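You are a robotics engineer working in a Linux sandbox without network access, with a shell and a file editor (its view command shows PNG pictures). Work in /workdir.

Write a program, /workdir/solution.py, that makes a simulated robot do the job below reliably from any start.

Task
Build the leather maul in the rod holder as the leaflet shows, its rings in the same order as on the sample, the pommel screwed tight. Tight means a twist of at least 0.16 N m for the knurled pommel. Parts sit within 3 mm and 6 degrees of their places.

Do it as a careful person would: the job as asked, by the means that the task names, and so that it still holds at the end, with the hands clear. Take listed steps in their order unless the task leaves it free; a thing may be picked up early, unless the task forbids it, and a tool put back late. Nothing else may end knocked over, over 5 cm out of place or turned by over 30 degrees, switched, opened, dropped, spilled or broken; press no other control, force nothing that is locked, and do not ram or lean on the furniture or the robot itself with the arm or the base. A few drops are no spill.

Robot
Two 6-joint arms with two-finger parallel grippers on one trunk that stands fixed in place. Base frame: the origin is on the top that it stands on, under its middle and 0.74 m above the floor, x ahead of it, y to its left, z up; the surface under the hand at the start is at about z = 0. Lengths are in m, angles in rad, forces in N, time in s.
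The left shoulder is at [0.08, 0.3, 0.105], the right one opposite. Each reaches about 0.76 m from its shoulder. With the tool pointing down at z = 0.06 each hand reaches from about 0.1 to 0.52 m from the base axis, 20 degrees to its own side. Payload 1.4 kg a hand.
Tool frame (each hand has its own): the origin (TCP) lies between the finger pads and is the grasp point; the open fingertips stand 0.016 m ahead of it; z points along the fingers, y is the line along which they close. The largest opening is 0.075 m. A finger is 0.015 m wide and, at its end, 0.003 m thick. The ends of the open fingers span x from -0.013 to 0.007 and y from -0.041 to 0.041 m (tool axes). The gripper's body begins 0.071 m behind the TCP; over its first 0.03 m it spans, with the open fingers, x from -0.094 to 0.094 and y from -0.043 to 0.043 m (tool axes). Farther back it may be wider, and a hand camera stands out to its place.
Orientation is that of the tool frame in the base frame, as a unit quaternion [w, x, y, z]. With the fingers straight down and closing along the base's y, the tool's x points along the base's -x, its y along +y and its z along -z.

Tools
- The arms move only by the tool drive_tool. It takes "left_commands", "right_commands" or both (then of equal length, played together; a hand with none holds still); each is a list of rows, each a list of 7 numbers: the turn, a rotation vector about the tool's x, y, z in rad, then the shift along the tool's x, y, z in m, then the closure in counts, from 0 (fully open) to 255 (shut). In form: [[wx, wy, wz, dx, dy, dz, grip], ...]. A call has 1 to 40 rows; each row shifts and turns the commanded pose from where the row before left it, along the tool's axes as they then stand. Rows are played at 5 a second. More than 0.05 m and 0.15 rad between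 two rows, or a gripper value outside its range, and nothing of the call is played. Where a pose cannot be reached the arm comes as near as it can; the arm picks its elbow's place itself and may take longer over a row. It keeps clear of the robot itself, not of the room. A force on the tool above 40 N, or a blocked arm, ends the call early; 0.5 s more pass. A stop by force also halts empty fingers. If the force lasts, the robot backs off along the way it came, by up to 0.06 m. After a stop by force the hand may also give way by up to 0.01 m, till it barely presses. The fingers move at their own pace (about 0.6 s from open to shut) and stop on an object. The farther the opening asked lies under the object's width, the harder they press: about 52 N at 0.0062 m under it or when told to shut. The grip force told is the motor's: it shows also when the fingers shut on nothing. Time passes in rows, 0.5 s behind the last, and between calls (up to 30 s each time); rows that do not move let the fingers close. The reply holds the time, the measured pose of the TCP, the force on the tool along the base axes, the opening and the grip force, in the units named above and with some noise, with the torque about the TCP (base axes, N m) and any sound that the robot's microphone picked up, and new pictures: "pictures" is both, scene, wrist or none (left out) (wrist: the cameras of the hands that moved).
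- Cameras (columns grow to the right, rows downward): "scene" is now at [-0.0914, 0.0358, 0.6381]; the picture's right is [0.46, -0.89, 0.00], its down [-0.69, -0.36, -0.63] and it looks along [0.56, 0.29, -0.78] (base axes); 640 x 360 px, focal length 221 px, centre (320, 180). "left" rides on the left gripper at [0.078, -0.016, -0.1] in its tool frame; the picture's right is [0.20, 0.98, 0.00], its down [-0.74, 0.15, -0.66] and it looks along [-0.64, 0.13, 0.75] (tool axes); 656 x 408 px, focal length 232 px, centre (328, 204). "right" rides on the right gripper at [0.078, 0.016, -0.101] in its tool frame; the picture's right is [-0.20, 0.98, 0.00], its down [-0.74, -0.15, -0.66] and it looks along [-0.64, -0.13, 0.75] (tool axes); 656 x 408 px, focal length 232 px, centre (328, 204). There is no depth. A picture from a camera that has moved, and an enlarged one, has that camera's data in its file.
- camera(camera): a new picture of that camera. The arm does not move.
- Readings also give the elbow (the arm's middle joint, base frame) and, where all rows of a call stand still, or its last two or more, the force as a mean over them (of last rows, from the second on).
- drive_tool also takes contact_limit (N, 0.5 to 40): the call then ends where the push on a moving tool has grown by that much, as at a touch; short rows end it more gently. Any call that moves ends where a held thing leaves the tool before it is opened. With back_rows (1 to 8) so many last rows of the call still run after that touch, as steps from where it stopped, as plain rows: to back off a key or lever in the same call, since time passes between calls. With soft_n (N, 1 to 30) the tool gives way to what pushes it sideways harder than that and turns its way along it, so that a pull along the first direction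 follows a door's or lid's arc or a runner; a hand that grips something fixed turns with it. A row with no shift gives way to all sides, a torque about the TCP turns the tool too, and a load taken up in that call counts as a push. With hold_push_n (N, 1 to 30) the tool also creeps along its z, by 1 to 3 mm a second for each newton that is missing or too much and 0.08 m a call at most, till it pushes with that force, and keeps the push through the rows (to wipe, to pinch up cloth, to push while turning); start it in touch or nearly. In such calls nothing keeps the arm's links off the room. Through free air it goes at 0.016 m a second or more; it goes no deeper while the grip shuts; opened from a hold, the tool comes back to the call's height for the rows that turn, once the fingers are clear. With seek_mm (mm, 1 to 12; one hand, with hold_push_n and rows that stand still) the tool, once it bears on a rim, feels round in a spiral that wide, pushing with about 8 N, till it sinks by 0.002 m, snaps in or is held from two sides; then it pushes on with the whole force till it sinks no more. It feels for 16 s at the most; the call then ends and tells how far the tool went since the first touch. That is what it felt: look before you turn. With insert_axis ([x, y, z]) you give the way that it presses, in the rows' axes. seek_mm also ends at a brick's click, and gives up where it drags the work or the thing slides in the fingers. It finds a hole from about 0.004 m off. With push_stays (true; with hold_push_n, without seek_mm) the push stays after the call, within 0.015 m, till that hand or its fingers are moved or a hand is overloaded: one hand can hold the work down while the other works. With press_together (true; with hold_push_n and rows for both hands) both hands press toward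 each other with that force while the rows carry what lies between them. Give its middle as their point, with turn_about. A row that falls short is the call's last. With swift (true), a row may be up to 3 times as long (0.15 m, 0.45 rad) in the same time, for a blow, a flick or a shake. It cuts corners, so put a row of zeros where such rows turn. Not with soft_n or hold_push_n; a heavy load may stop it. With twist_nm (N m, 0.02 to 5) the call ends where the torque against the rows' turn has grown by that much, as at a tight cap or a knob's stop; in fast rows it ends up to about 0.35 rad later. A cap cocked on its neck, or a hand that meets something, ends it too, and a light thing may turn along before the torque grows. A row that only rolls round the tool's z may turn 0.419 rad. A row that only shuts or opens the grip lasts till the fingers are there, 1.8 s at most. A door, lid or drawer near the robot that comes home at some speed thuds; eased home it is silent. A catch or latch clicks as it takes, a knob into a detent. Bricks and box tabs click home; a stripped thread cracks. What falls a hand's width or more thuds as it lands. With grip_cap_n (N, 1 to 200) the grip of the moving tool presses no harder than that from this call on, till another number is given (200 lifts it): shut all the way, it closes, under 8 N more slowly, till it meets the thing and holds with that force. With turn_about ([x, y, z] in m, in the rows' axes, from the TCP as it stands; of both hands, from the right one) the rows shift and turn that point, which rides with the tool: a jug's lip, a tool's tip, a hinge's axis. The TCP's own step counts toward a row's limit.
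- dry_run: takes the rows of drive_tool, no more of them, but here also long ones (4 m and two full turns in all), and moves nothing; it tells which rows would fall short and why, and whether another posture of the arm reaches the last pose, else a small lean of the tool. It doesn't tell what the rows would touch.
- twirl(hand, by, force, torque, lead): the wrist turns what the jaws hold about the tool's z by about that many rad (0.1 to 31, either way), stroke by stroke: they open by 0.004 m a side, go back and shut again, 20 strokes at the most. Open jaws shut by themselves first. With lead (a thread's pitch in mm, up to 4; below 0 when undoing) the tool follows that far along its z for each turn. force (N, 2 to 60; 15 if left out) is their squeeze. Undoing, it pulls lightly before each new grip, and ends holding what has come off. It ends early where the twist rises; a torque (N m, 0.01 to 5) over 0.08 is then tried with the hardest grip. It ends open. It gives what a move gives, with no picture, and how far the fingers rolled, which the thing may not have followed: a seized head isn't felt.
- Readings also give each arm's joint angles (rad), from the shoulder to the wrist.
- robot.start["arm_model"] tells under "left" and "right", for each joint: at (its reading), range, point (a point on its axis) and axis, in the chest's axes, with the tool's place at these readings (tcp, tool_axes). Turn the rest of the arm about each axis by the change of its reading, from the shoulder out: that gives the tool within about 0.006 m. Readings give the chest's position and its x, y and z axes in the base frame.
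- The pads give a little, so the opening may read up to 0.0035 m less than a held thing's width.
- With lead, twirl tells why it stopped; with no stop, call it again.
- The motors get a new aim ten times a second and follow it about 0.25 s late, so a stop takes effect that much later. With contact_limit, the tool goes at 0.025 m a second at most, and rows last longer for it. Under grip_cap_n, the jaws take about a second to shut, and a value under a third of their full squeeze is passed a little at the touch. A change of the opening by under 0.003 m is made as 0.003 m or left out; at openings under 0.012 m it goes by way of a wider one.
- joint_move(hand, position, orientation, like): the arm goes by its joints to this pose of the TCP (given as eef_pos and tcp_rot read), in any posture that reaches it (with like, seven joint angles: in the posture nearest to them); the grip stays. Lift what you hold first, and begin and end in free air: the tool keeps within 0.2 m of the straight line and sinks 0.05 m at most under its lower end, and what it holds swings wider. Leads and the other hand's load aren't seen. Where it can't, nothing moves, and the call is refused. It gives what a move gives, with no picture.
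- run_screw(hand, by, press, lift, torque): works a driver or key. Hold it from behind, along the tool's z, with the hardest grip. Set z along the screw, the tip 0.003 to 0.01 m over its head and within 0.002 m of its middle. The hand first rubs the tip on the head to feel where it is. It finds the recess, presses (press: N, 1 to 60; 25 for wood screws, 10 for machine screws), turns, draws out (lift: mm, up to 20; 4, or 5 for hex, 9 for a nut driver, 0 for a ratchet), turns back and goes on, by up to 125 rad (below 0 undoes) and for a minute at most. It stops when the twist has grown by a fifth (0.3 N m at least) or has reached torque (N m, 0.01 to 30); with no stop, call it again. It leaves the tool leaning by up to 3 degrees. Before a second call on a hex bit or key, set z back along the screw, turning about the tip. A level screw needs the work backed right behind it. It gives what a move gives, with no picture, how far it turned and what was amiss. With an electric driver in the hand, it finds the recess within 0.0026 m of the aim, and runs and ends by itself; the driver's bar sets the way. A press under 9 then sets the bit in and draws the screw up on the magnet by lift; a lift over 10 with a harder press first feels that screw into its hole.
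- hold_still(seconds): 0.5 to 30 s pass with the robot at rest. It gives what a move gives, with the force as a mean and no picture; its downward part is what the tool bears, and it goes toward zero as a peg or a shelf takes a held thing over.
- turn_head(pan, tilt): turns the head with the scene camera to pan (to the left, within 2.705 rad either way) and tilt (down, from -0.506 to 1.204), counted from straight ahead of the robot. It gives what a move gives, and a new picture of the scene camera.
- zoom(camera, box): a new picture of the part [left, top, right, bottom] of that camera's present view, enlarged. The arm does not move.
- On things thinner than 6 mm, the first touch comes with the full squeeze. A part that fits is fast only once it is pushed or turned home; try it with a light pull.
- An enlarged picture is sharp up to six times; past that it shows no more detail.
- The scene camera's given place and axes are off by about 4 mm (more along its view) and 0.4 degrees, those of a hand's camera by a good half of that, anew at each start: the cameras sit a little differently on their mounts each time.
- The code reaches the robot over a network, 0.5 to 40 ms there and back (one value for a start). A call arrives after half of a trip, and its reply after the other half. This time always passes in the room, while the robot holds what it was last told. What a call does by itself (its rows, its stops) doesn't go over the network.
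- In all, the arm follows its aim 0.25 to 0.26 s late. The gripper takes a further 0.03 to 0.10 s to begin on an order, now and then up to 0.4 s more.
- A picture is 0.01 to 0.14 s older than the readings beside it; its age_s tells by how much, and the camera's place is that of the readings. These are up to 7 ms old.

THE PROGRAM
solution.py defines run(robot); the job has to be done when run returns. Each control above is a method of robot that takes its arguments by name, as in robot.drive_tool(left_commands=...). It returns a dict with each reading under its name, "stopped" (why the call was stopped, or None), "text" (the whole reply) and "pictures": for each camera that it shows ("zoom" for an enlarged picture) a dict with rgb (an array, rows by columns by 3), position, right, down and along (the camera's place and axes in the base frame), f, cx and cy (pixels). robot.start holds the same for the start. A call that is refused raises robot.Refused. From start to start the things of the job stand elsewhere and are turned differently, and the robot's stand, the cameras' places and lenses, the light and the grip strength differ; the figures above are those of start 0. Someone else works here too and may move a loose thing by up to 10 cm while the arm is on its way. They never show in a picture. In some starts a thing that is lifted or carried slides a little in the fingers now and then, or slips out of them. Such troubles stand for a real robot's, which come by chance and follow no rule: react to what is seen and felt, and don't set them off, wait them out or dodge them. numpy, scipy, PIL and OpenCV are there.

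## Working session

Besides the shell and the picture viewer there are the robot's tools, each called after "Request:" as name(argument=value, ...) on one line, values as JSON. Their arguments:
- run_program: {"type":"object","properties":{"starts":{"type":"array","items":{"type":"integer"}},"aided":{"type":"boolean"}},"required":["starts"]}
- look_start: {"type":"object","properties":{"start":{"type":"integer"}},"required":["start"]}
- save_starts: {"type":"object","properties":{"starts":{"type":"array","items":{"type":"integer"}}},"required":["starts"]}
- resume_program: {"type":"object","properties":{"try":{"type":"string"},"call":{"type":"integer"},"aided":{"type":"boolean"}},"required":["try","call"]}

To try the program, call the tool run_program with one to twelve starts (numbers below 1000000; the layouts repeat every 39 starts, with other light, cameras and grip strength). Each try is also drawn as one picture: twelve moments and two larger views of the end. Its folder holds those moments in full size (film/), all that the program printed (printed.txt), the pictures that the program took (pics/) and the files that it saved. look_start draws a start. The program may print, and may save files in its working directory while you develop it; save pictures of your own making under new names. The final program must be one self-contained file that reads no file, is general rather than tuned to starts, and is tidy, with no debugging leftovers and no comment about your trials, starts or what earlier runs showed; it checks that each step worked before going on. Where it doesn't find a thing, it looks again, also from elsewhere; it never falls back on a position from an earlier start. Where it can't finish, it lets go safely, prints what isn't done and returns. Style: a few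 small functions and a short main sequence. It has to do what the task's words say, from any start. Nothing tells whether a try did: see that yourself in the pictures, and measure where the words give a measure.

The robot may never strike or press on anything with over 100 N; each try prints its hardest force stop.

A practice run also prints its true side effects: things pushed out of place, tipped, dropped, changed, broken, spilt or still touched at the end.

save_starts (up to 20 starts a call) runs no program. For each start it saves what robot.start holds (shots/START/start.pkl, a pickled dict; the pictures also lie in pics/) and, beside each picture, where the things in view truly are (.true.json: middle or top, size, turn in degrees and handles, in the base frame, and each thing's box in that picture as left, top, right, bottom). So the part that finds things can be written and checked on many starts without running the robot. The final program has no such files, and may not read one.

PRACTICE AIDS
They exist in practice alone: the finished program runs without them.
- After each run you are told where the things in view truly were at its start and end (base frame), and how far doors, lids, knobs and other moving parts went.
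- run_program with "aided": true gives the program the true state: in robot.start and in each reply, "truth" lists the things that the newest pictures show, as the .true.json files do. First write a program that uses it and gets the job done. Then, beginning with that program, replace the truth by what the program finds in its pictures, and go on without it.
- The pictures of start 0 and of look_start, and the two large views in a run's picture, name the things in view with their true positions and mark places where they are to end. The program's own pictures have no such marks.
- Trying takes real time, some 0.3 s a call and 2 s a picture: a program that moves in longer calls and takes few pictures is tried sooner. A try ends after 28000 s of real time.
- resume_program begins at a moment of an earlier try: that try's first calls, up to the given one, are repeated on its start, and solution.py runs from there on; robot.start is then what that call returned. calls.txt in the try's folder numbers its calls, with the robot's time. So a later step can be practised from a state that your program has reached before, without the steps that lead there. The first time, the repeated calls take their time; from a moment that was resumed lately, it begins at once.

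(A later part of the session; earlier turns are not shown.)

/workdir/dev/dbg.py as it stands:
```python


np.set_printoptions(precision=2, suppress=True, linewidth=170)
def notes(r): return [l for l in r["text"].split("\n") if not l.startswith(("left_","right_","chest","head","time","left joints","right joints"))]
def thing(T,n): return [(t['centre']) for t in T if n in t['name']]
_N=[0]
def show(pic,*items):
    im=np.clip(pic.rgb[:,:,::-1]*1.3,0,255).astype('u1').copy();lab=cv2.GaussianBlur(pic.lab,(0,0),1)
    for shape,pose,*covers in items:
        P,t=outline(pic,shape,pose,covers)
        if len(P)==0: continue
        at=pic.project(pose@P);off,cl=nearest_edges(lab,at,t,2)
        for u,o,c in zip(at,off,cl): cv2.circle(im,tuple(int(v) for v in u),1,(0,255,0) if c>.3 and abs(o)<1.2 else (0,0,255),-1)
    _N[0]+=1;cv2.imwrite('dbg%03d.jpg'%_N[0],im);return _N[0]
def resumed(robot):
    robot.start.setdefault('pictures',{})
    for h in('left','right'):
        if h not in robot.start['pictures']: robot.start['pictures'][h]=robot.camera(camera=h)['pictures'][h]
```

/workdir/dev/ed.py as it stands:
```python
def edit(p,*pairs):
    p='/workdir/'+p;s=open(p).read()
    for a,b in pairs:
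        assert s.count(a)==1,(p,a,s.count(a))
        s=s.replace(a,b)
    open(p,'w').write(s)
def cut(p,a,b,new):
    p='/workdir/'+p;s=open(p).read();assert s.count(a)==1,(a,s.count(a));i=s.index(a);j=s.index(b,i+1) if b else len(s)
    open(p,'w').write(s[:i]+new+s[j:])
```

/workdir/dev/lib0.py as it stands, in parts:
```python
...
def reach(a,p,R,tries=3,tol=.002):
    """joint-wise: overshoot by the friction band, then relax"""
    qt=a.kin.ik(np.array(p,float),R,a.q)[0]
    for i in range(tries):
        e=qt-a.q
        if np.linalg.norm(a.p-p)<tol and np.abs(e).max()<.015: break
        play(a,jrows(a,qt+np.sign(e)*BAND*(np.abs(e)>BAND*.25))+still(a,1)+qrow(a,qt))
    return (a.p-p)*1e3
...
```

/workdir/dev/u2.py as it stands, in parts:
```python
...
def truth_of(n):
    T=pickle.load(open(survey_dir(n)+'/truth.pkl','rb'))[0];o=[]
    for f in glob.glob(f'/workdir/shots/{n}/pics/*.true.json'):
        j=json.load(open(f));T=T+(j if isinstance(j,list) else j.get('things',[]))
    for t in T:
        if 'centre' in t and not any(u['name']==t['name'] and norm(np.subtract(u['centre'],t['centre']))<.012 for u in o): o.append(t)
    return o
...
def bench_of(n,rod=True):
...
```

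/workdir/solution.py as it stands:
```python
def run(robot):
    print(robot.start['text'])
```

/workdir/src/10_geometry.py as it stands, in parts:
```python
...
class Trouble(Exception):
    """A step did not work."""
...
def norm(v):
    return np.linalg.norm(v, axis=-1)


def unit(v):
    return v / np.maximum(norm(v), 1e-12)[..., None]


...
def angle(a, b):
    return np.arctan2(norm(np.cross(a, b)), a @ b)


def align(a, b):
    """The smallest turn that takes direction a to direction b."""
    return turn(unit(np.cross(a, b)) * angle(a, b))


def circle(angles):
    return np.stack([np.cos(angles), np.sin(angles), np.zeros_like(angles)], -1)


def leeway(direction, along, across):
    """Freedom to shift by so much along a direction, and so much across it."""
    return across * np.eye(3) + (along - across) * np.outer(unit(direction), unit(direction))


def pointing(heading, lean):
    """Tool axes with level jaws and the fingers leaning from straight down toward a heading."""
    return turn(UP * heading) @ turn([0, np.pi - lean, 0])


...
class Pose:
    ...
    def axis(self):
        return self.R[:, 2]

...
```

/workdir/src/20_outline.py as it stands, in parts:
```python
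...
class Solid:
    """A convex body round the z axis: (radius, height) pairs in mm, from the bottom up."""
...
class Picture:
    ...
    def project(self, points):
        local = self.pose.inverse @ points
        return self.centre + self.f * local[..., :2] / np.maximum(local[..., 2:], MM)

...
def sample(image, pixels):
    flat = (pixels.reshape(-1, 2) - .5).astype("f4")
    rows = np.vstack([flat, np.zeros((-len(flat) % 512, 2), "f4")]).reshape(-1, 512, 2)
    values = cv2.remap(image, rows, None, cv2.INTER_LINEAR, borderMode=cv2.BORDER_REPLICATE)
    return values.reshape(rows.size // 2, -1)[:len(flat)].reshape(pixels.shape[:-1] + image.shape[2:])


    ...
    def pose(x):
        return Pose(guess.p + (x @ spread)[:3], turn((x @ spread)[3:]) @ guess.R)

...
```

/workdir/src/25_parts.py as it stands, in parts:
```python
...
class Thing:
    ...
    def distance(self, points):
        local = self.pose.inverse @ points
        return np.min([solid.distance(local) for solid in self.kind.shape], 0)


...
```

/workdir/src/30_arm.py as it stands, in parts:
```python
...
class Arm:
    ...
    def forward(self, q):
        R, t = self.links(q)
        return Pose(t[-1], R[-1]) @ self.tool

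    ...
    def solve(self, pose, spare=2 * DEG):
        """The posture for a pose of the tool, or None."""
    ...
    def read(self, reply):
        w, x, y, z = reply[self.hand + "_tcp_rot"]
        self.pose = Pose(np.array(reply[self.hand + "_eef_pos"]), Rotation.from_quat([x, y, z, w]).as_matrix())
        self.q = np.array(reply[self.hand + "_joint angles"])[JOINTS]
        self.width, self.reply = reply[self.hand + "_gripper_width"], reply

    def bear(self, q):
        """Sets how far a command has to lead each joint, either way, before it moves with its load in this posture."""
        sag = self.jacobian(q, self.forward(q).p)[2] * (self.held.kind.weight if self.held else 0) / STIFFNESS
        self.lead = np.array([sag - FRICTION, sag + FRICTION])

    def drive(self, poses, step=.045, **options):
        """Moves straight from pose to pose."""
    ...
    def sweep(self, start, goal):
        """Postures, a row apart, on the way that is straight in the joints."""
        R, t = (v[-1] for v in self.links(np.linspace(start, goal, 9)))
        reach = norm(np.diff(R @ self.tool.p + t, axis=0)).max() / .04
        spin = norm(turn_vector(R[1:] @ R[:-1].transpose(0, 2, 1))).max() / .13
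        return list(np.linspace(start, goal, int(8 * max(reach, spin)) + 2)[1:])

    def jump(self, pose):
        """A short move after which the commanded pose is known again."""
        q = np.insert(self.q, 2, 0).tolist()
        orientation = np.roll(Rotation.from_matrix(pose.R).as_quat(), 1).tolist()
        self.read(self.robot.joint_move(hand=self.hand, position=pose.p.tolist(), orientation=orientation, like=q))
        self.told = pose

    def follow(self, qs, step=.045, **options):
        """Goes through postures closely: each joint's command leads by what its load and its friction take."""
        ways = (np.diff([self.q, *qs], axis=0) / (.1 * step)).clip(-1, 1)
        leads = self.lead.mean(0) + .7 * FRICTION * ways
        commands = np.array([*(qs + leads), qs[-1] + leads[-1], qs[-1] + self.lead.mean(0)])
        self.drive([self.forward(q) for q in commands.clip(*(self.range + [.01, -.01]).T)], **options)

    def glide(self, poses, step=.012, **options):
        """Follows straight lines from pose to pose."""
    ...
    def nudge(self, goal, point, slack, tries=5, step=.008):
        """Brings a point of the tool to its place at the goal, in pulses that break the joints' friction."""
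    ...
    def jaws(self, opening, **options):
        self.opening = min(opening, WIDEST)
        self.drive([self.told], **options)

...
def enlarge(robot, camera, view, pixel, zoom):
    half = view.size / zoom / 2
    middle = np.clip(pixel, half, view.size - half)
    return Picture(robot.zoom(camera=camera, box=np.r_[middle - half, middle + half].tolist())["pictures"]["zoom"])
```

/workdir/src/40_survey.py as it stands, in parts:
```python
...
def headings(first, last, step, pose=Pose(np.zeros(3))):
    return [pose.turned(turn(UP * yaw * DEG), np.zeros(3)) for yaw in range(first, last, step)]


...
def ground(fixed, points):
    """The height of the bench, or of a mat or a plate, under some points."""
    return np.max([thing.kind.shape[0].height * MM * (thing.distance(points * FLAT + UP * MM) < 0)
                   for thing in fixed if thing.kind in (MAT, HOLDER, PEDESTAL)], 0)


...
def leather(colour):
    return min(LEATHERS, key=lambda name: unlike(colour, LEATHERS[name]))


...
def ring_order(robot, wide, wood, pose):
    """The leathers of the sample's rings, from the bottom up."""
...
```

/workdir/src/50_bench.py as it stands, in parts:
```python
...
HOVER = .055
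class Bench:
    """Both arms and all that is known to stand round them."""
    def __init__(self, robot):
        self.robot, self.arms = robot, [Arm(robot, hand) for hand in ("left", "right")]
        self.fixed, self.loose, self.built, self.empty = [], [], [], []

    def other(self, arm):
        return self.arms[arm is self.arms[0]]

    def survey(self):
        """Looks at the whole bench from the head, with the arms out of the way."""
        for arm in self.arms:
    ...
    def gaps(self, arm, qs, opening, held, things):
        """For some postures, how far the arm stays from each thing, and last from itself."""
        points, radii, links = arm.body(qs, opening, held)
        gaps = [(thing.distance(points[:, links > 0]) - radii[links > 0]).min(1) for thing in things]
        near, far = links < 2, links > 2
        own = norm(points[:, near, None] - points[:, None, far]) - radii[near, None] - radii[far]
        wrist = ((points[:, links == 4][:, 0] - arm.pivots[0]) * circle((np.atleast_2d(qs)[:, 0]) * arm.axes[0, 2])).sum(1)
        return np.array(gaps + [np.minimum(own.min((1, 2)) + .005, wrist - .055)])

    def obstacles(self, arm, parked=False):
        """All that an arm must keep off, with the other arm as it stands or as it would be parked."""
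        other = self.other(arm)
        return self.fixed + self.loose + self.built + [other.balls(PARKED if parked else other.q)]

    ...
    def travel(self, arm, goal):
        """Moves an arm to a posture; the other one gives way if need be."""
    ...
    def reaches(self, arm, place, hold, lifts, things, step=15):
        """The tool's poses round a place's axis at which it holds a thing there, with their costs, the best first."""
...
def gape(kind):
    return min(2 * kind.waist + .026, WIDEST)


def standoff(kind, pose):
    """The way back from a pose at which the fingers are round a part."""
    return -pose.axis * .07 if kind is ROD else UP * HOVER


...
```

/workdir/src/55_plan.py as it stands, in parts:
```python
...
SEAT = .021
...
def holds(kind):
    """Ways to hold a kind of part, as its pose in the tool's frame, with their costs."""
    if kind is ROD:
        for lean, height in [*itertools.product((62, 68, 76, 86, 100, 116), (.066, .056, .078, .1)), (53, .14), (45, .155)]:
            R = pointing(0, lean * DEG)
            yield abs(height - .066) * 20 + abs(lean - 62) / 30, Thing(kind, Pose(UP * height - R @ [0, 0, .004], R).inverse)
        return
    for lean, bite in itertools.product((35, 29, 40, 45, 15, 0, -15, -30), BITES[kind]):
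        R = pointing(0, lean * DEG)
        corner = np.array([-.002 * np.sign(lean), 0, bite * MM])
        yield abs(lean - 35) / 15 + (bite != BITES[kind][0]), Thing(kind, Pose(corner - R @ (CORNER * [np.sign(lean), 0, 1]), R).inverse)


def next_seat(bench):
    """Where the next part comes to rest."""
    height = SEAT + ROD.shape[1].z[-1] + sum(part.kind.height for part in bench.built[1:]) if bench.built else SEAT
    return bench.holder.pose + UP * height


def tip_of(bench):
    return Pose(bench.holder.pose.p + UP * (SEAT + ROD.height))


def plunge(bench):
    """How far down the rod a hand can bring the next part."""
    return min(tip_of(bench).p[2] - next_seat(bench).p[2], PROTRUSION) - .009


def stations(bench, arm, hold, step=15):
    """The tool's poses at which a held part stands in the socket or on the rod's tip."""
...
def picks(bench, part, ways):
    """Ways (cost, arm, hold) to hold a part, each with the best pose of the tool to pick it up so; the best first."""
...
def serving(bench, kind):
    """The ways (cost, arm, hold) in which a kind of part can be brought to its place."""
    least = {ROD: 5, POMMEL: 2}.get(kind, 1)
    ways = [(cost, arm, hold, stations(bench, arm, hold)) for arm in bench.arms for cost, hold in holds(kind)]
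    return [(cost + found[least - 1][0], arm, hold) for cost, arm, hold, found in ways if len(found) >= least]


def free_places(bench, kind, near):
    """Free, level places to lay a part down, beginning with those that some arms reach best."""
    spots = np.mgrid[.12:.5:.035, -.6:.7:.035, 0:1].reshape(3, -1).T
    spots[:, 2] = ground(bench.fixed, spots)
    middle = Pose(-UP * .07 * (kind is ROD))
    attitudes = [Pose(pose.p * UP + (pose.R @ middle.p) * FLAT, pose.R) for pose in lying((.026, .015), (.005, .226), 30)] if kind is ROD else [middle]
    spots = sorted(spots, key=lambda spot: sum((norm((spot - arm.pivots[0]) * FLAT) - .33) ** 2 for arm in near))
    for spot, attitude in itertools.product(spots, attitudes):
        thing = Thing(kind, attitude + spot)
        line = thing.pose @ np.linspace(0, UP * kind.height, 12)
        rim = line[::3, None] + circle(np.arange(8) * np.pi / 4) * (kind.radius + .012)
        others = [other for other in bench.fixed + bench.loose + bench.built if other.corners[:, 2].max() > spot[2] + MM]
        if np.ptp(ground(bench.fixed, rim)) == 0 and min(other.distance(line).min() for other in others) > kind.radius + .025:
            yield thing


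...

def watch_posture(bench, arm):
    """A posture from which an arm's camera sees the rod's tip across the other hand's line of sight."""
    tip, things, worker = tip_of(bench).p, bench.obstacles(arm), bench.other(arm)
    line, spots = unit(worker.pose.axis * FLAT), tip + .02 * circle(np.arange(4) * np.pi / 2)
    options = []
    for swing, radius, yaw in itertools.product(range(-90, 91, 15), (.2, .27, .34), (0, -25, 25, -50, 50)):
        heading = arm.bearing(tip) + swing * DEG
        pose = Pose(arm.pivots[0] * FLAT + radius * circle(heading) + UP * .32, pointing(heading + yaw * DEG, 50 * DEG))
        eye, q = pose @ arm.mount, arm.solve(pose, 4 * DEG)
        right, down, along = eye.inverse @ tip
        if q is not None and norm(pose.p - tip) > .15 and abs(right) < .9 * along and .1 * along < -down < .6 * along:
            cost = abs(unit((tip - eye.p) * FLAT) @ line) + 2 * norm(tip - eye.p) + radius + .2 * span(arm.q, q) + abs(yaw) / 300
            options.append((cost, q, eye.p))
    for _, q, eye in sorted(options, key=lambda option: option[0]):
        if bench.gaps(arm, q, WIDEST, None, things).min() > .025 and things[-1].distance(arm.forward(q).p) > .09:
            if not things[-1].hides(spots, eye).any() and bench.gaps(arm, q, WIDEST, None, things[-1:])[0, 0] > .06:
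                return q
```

```bash
cd /workdir/dev && cat > f6.py <<'E'
from u2 import *
import time
b=bench_of(5);rod=[t for t in b.loose if t.kind is ROD][0]
ways=sorted(serving(b,ROD),key=lambda w:w[0])
def desc(a,h): i=h.pose.inverse;return a.hand[0],round(angle(i.axis,-UP)/DEG),round(i.p[2],3)
print([desc(a,h) for c,a,h in ways])
P=picks(b,rod,[(c,a,h) for a in b.arms for c,h in holds(ROD)]);b.loose.remove(rod)
F=list(free_places(b,ROD,b.arms));print(len(F))
good=[t for t in F[:600] if picks(b,t,ways[:6])];print(len(good),[(F.index(t),t.pose.p[:2].round(2),t.pose.axis[:2].round(1)) for t in good[:6]])
for c,a,h,p in P:
    print(desc(a,h),round(c,1),sum(bool(b.reaches(a,t.pose,h,(.01,HOVER),b.obstacles(a,True))) for t in good))
b=bench_of(29);t=[t for t in b.loose if t.kind is POMMEL][0];print(t.pose.p,[(o.kind.name,o.pose.p) for o in b.loose if norm(o.pose.p-t.pose.p)<.12],[x['centre'] for x in truth_of(29) if x['name']=='pommel'])
for a in b.arms:
  for lean in(45,15,0,-8,-15,-22,-30,-38):
    R=pointing(0,lean*DEG);h=Thing(POMMEL,Pose(np.array([0,0,.008])-R@(CORNER*[np.sign(lean),0,1]),R).inverse);best=[]
    things=[o for o in b.obstacles(a,True) if o is not t]
    for s in headings(0,360,5):
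        p=t.pose@s@h.pose.inverse;qs=[a.solve(p+UP*l,3*DEG) for l in(.004,.025,HOVER)]
        if all(q is not None for q in qs): g=b.gaps(a,np.array(qs),gape(POMMEL),None,things).min(1);best.append((round(g.min()*1e3,1),int(g.argmin())-len(g)))
    print(a.hand,lean,len(best),sorted(best)[-2:])
E
python f6.py
```

```text
[('r', 62, np.float64(0.068)), ('r', 62, np.float64(0.058)), ('r', 68, np.float64(0.067)), ('r', 62, np.float64(0.08)), ('r', 68, np.float64(0.079)), ('r', 68, np.float64(0.057))]
954
363 [(1, array([ 0.33, -0.22]), array([-0.5, -0.9])), (5, array([ 0.33, -0.22]), array([-0., -1.])), (7, array([ 0.16, -0.25]), array([ 0.9, -0.5])), (10, array([ 0.33, -0.22]), array([ 0.5, -0.9])), (12, array([ 0.16, -0.22]), array([ 0.5, -0.9])), (15, array([ 0.36, -0.29]), array([-0.9, -0.5]))]
('l', 62, np.float64(0.068)) 0.6 0
('l', 62, np.float64(0.08)) 0.7 0
('l', 62, np.float64(0.058)) 0.9 0
('l', 62, np.float64(0.102)) 1.1 0
('l', 68, np.float64(0.067)) 1.1 3
('l', 68, np.float64(0.079)) 1.3 0
('l', 68, np.float64(0.101)) 1.4 0
('l', 53, np.float64(0.142)) 2.0 0
('l', 76, np.float64(0.101)) 2.2 5
('l', 45, np.float64(0.158)) 2.5 0
[ 0.14 -0.29  0.  ] [('pommel', array([ 0.14, -0.29,  0.  ]))] []
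left 45 18 [(np.float64(-35.3), -2), (np.float64(-31.6), -2)]
left 15 0 []
left 0 0 []
left -8 0 []
left -15 0 []
left -22 0 []
left -30 0 []
left -38 0 []
right 45 0 []
right 15 36 [(np.float64(-22.7), -1), (np.float64(-22.3), -1)]
right 0 45 [(np.float64(-10.1), -1), (np.float64(-7.8), -1)]
right -8 46 [(np.float64(-8.9), -1), (np.float64(-8.8), -1)]
right -15 46 [(np.float64(-9.2), -1), (np.float64(-5.9), -1)]
right -22 46 [(np.float64(-6.1), -1), (np.float64(-5.2), -1)]
right -30 48 [(np.float64(-4.0), -1), (np.float64(-2.1), -1)]
right -38 51 [(np.float64(-1.9), -1), (np.float64(-1.6), -20)]
```

```bash
cd /workdir && python - <<'E'
import sys;sys.path.insert(0,'/workdir/dev')
from ed import *
edit('src/50_bench.py',('own.min((1, 2)) + .005','own.min((1, 2)) + .009'))
edit('src/55_plan.py',('(35, 29, 40, 45, 15, 0, -15, -30)','(35, 29, 40, 45, 15, 0, -15, -28, -38)'))
cut('src/55_plan.py','def free_places(','def watch_posture','''def free_places(bench, part):
    """Free, level places at which a part could stand."""
    spots = np.mgrid[.12:.5:.03, -.6:.7:.03, 0:1].reshape(3, -1).T
    spots[:, 2] = ground(bench.fixed, spots)
    others = [other for other in bench.fixed + bench.loose + bench.built if other is not part and other.kind is not MAT]
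    for spot in spots:
        rim = spot + circle(np.arange(12) * np.pi / 6) * (part.kind.radius + .015)
        line = spot + np.linspace(0, UP * part.kind.height, 8)
        room = min(other.distance(line).min() for other in others if other is not bench.top) - part.kind.radius
        if np.ptp(ground(bench.fixed, rim)) == 0 and room > .025 and bench.top.distance(rim * FLAT).max() < MM:
            yield spot, room


def set_down(bench, part, arm, hold, then):
    """Where to stand a part so that it can be picked up in one of some ways: the part as it would be, and the tool's pose."""
    things, arms = [thing for thing in bench.obstacles(arm, parked=True) if thing is not part], {arm, *(way[1] for way in then[:1])}

    def awkward(place):
        return sum((norm((place[0] - other.pivots[0]) * FLAT) - .36) ** 2 for other in arms) - min(place[1], .06) / 4

    for spot, _ in sorted(free_places(bench, part), key=awkward)[:40]:
        thing = Thing(part.kind, Pose(spot), part.colour)
        options = bench.reaches(arm, thing.pose, hold, (.01, HOVER), things)
        if options and (not then or picks(bench, thing, then[:4])):
            return thing, options[0][1]


''')
E
cat > src/60_pick.py <<'E'


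# ---------------------------------------------------------------- picking up and putting down

def slack(across, height, tilt=.02, spin=.1):
    return np.array([across * MM, across * MM, height * MM, tilt, tilt, spin])


def mate(hold, near, place):
    """The tool's pose, close to another, at which what it holds stands at a place."""
    R = align(near.R @ hold.pose.axis, place.axis) @ near.R
    return Pose(place.p - R @ hold.pose.p, R)


def rise(arm):
    """Draws a hand up and back from where it starts, over the standing rod and under the shelf."""
    steps = [(0, .15, 5), (0, .215, 21), (0, .3, 42)] if arm.hand == "left" else [(0, .125, 25), (.05, .2, 38), (.07, .3, 45)]
    arm.drive([Pose(arm.pose.p * FLAT + [-back, 0, height], pointing(0, lean * DEG)) for back, height, lean in steps])
    arm.follow(arm.sweep(arm.q, PARKED))


def locate(bench, arm, part, shift, tilt, zoom):
    """The pose of a loose part as the hand's camera sees it."""
    if part.kind is ROD:
        picture, shape = arm.look(part.pose @ (UP * .055), zoom / 2), ROD.shape[1:]
    else:
        picture, shape = arm.look(part.middle, zoom), part.kind.shape
    pose, quality = fit(picture, shape, part.pose, shift, tilt, covers=[arm.fingers()])
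    if quality < .4:
        bench.empty.append(part.middle)
        raise Trouble(f"the {part.kind.name} is not where it was")
    return pose


def way_out(bench, arm):
    """Straight up, or else low along the rod's length if it lies under something."""
    lift, back = arm.pose + UP * HOVER, -(arm.pose @ arm.held.pose).axis * FLAT * .13
    tall = [thing for thing in bench.fixed if thing.kind in (LEAFLET, SAMPLE)]
    corners = np.vstack([Thing(arm.held.kind, pose @ arm.held.pose).corners for pose in (lift, arm.pose + UP * HOVER / 2)])
    if min(thing.distance(corners).min() for thing in tall) < .01 and arm.held.kind is ROD:
        return [arm.pose + UP * .02, arm.pose + UP * .03 + back, lift + back]
    return [lift]


def pick(bench, part, arm, hold, pose):
    """Finds a part with the hand's camera, grips it and lifts it."""
    away = standoff(part.kind, pose)
    arm.opening = gape(part.kind)
    bench.travel(arm, arm.solve(pose + away))
    seen = Thing(part.kind, locate(bench, arm, part, leeway(UP, .007, .011), .07, 2.5), part.colour)
    if norm(seen.middle - part.middle) > .032:
        raise Trouble(f"the {part.kind.name} has been moved")
    arm.glide([mate(hold, pose, seen.pose) + away * share for share in (.85, .4)], .02)
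    seen.pose = locate(bench, arm, seen, .003, .03, 3.5)
    goal = mate(hold, pose, seen.pose)
    arm.glide([goal + away * .33, goal + away * .1], .008)
    arm.nudge(goal + UP * .003, hold.pose @ (UP * norm(hold.pose.p)), slack(1.2, 1.5, .03), 3)
    arm.glide([goal + UP * -.002], .004)
    arm.jaws(0, grip_cap_n=200)
    bench.loose.remove(part)
    arm.held = Thing(part.kind, hold.pose, part.colour)
    check_grip(arm)
    arm.bear(arm.q)
    arm.glide(way_out(bench, arm), .015)
    check_grip(arm)


def check_grip(arm):
    if not arm.holds():
        raise Trouble(f"the {arm.held.kind.name} is not in the fingers")


def measure_rod(arm):
    """Measures how the rod and its hexagon sit in the fingers."""
    guess = arm.pose @ arm.held.pose
    picture = arm.look(guess @ (UP * .03), 2)
    fits = [fit(picture, ROD.shape, guess @ spin, .004, .05, .12, [arm.fingers()]) for spin in headings(0, 60, 15)]
    pose, quality = max(fits, key=lambda pair: pair[1])
    if quality < .4:
        raise Trouble("the rod cannot be made out in the fingers")
    arm.held.pose = arm.pose.inverse @ pose


def release(arm):
    """Opens the fingers and draws them clear of what they held."""
    kind = arm.held.kind
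    arm.jaws(gape(kind))
    arm.held = None
    arm.bear(arm.q)
    arm.glide([arm.pose + standoff(kind, arm.pose)], .02)


def put_down(bench, arm, then=()):
    """Stands what a hand holds on a free place."""
    if arm.held.kind is ROD:
        measure_rod(arm)
    found = set_down(bench, arm.held, arm, arm.held, then)
    if not found:
        raise Trouble(f"there is no place for the {arm.held.kind.name}")
    thing, pose = found
    bench.travel(arm, arm.solve(pose + UP * HOVER))
    arm.glide([pose + UP * .015])
    arm.nudge(pose + UP * .013, np.zeros(3), slack(4, 3, .015), 2)
    arm.glide([pose + UP * -.004], .003)
    release(arm)
    bench.loose.append(thing)


def fetch(bench, parts, ways):
    """Picks up one of some parts in one of some ways, if need be after bringing it within reach. Gives the arm."""
    def best(ways):
        options = [(cost + 3 * max(.6 - part.quality, 0) + bench.whim(), part, *rest) for part in parts for cost, *rest in picks(bench, part, ways)]
        return [option[1:] for option in sorted(options, key=lambda option: option[0])]

    if not best(ways):
        relays = best([(cost, arm, hold) for arm in bench.arms for cost, hold in holds(parts[0].kind)])
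        relay = next((relay for relay in relays[:8] if set_down(bench, *relay[:3], ways)), None)
        if relay is None:
            raise Trouble(f"the {parts[0].kind.name} is out of reach")
        pick(bench, *relay)
        put_down(bench, relay[1], ways)
        parts = bench.loose[-1:]
    for part, arm, hold, pose in best(ways)[:1]:
        pick(bench, part, arm, hold, pose)
        return arm
    raise Trouble(f"the {parts[0].kind.name} is out of reach")
E
cat > src/70_fit.py <<'E'


# ---------------------------------------------------------------- putting the maul together

def seat_rod(bench, arm):
    """Stands the rod with its hexagon in the holder's socket."""
    measure_rod(arm)
    options = stations(bench, arm, arm.held, 60)
    if not options:
        raise Trouble("the rod's hexagon cannot be turned to the socket")
    spin = bench.holder.pose.R.T @ options[0][1].R @ arm.held.pose.R
    holder, foot, boss = bench.holder.pose, arm.held.pose.p, HOLDER.height

    def above(height):
        return holder @ Pose(UP * height, spin) @ arm.held.pose.inverse

    bench.travel(arm, arm.solve(above(SEAT + HOVER)))
    arm.glide([above(boss + .022)])
    for height, doubt, zoom in ((.006, .007, 1.6), (.003, .002, 2), (.003, .001, 2), (.003, .001, 2)):
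        holder, miss = see_socket(arm, holder, doubt, zoom)
        if norm(miss * FLAT) < .0008 and miss[2] < boss + .005:
            break
        arm.nudge(above(boss + height), foot, slack(.5, 1.5, .02, .02))
    still = [[0, 0, 0, 0, 0, 0, 255]] * 3
    arm.read(bench.robot.drive_tool(**{arm.hand + "_commands": still}, hold_push_n=5, seek_mm=3, insert_axis=(-arm.held.pose.axis).tolist()))
    arm.jump(arm.pose)
    check_grip(arm)
    if see_socket(arm, holder, .002, 2)[1][2] > SEAT + .005:
        arm.glide([arm.pose + UP * .03])
        raise Trouble("the rod has not gone into the socket")
    release(arm)


def see_socket(arm, holder, doubt, zoom):
    """The holder as the hand's camera sees it, and where the rod's foot is from there."""
    rod = arm.pose @ arm.held.pose
    picture, boss = arm.look(rod.p, zoom), [(HOLDER.shape[1:], holder)]
    rod, quality = fit(picture, ROD.shape, rod, .0015, .02, .03, [arm.fingers(), *boss])
    holder, sure = fit(picture, HOLDER.shape + SOCKET, holder, doubt, 8 * doubt, 8 * doubt, [(ROD.shape, rod)])
    if min(quality, sure) < .35:
        raise Trouble("the rod or the holder is not where it was")
    arm.held.pose = arm.pose.inverse @ rod
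    return holder, holder.inverse @ rod.p


class Aim:
    """The rod's tip as the hand that brings a part to it sees it, with its distance checked from the side by the other hand."""

    def __init__(self, bench, arm):
        self.arm, self.watcher, self.tip = arm, bench.other(arm), tip_of(bench)
        self.stack = [Solid([(part.kind.radius / MM, ((part.pose.p - self.tip.p)[2] + z) / MM) for z in (0, part.kind.height)])
                      for part in bench.built[1:][-4:]]
        self.side = None

    def look(self, doubt, zoom=3.5):
        """Measures anew, and gives the held part's place from the tip."""
        arm, shape, first = self.arm, self.arm.held.kind.shape, self.side is None
        check_grip(arm)
        part, fingers = arm.pose @ arm.held.pose, arm.fingers()
        spire, stack = (TIP + self.stack, []) if first else (TIP, [(self.stack, self.tip)] * bool(self.stack))
        picture = arm.look((part.p + self.tip.p) / 2, zoom)
        part, quality = fit(picture, shape, part, .004 if first else .0015, .1 if first else .03, covers=[fingers])
        tip, sure = fit(picture, spire, self.tip, doubt, 7 * doubt, covers=[(shape, part), fingers, *stack])
        if min(quality, sure) < .35:
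            raise Trouble(f"the {arm.held.kind.name} or the rod's tip cannot be made out")
        arm.held.pose, ray = arm.pose.inverse @ part, unit(tip.p - picture.pose.p)
        self.tip = part @ self.from_side(part, tip, ray, spire, stack)
        return self.tip.inverse @ part.p

    def from_side(self, part, tip, ray, spire, stack):
        """The tip's pose from the part, with what the own camera cannot tell along its ray taken from the side."""
        shape, first = self.arm.held.kind.shape, self.side is None
        side = self.side or Pose(tip.p)
        picture = self.watcher.look(side.p, 3.5 if first else 6)
        across, frame = unit(side.p - picture.pose.p), side @ tip.inverse
        covers = [(covered, frame @ pose) for covered, pose in ((shape, part), self.arm.fingers(), *stack)]
        self.side, sure = fit(picture, spire, side, leeway(across, 0, .014 if first else .002), .05 if first else .015, covers=covers)
        frame = self.side @ tip.inverse
        shift = np.transpose([frame.R @ ray * .002, across * .005, UP * .0002])
        seen, quality = fit(picture, shape, frame @ part, shift, (0, .03), covers=[(self.arm.fingers()[0], frame @ self.arm.pose)])
        if min(quality, sure) < .35:
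            raise Trouble("the rod's tip cannot be made out from the side")
        self.side += shift[:, 1] * np.linalg.solve(shift, seen.p - frame @ part.p)[1]
        return seen.inverse @ self.side

    def pose(self, height):
        return mate(self.arm.held, self.station, self.tip + self.tip.axis * height)

    def approach(self, bench, station):
        """Carries the part to just over the tip."""
        self.station = station
        bench.travel(self.arm, self.arm.solve(self.pose(.04)))
        bench.travel(self.watcher, watch_posture(bench, self.watcher))
        self.look(.008, 2.2)
        self.arm.glide([self.pose(.03), self.pose(.012)])

    def enter(self):
        """Centres the part over the tip and lowers it on."""
        arm = self.arm
        for _ in range(3):
            for doubt in (.002, .001, .001, .001, .001):
                miss = self.look(doubt)
                if norm(miss * FLAT) < .0007 and miss[2] < .005:
                    break
                arm.nudge(self.pose(.003), arm.held.pose.p, slack(.4, 1))
            arm.nudge(self.pose(-.003), arm.held.pose.p, slack(.4, 1, .05), 1)
            arm.glide([self.pose(-.009)], .004)
            miss = self.look(.001)
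            if norm(miss * FLAT) < .002 and miss[2] < -.0035:
                return
            arm.glide([arm.pose + UP * (.008 - miss[2])], .006)
        raise Trouble(f"the {arm.held.kind.name} does not go onto the rod")


def thread(bench, arm):
    """Puts a part on the rod and lets it slide home."""
    options = stations(bench, arm, arm.held)
    if not options:
        raise Trouble("the rod's tip is out of reach")
    aim = Aim(bench, arm)
    aim.approach(bench, options[0][1])
    aim.enter()
    arm.glide([aim.pose(0) + UP * -plunge(bench)], .01)
    release(arm)
    arm.glide([aim.pose(.04)], .025)
E
cat > dev/main1.py <<'E'


import time,pickle,base64
_fit=fit;_T=[0];LOGPIC=[True]
def _name(shape):
    for k in(*PARTS,HOLDER,SAMPLE):
        if shape[0] is k.shape[0] or k is ROD and shape[0] is k.shape[1]: return k.name[-6:]
    return 'tip' if shape[0] is TIP[0] else '?'
def fit(picture,shape,guess,shift,tilt=0.,spin=0.,covers=()):
    pose,q=_fit(picture,shape,guess,shift,tilt,spin,covers)
    if picture.size[0]<1000:
        if not hasattr(picture,'items'): picture.items=[];_N[0]+=1;picture.n=_N[0]
        picture.items.append((shape,pose,*covers));n=_N[0];_N[0]=picture.n-1;show(picture,*picture.items[-3:]);_N[0]=n
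        print('   fit',picture.n,_name(shape),'q%.2f'%q,'d',(pose.p-guess.p)*1e3,'tilt %.1f'%(angle(pose.axis,guess.axis)/DEG),'abs',pose.axis[:2]/DEG)
    return pose,q
def trace(cls,name,fmt=None):
    f=getattr(cls,name) if cls else globals()[name]
    def g(*a,**k):
        r=f(*a,**k);print(' ',name,'#%d'%CALLS[0],fmt(a,r) if fmt else '');return r
    setattr(cls,name,g) if cls else globals().__setitem__(name,g)
CALLS=[0]
class Count:
    def __init__(s,r): s.r=r;s.start=r.start;s.Refused=r.Refused
    def __getattr__(s,n):
        def f(**k):
            r=getattr(s.r,n)(**k);CALLS[0]+=1
            N=[l for l in notes(r) if l and not l.startswith(('stops so far','picture','camera','zoom')) and 'joints allow' not in l]
            if N and n not in('zoom','camera','turn_head'): print('  NOTE #%d'%CALLS[0],n,N)
            return r
        return f
trace(Aim,'look',lambda a,r:('miss',r*1e3,'held',a[0].arm.held.pose.p*1e3))
trace(Arm,'nudge',lambda a,r:(a[1]@a[2]-a[0].pose@a[2])*1e3)
trace(Arm,'glide',lambda a,r:((a[1][-1].p-a[0].pose.p)*1e3,a[0].reply[a[0].hand+'_ft_force']))
trace(Arm,'jaws',lambda a,r:a[0].width)
trace(Bench,'travel',lambda a,r:(a[1].hand,(a[1].forward(a[2]).p-a[1].pose.p)*1e3))
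trace(None,'see_socket',lambda a,r:r[1]*1e3)
def dump(b,name):
    f=lambda L:[(t.kind.name,t.pose.p,t.pose.R,t.colour,t.quality) for t in L]
    w=b.wide;pickle.dump(dict(fixed=f(b.fixed[1:-6]),loose=f(b.loose),built=f(b.built),far=b.top.corners.max(0),wood=b.wood,order=getattr(b,'order',None),
        wide=dict(rgb=w.rgb[:,:,:]*0,f=w.f,cx=w.centre[0],cy=w.centre[1],position=w.pose.p,right=w.pose.R[:,0],down=w.pose.R[:,1],along=w.pose.R[:,2])),open(name,'wb'))
E
cat > dev/main2.py <<'E'
def run(robot):
    robot=Count(robot);b=Bench(robot);t0=time.time()
    for a in b.arms: rise(a)
    b.survey();b.order=ring_order(robot,b.wide,b.wood,b.sample.pose)
    steps=[(ROD,None)]+[(DISC,None)]*5+[(COLLAR,None)]+[(RING,l) for l in b.order]+[(WASHER,None)]
    for k,(kind,le) in enumerate(steps):
        print('STEP',k,kind.name,le,'call',CALLS[0],'t %.0f'%(time.time()-t0));dump(b,'state%02d.pkl'%k)
        parts=[p for p in b.loose if p.kind is kind and(le is None or leather(p.colour)==le)]
        arm=fetch(b,parts,sorted(serving(b,kind),key=lambda w:w[0]))
        part=Thing(kind,next_seat(b),arm.held.colour)
        (seat_rod if kind is ROD else thread)(b,arm)
        b.built.append(part);enlarge(robot,'scene',b.wide,b.wide.project(part.middle),6)
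    print('STEP',18,'call',CALLS[0],'t %.0f'%(time.time()-t0));dump(b,'state18.pkl')
E
python - <<'E'
import sys;sys.path.insert(0,'/workdir/dev')
from ed import *
edit('src/50_bench.py',('''[], [], [], []
''','''[], [], [], []
        self.setbacks, self.random = 0, np.random.default_rng(0)

    def whim(self):
        """A chance cost, so that a step that has failed is tried in another way."""
        return self.random.random() * min(self.setbacks, 3)
'''))
E
cat src/[0-8]*.py dev/dbg.py dev/main1.py dev/main2.py > solution.py; python -c "import solution"
```

```text
(no output)
```

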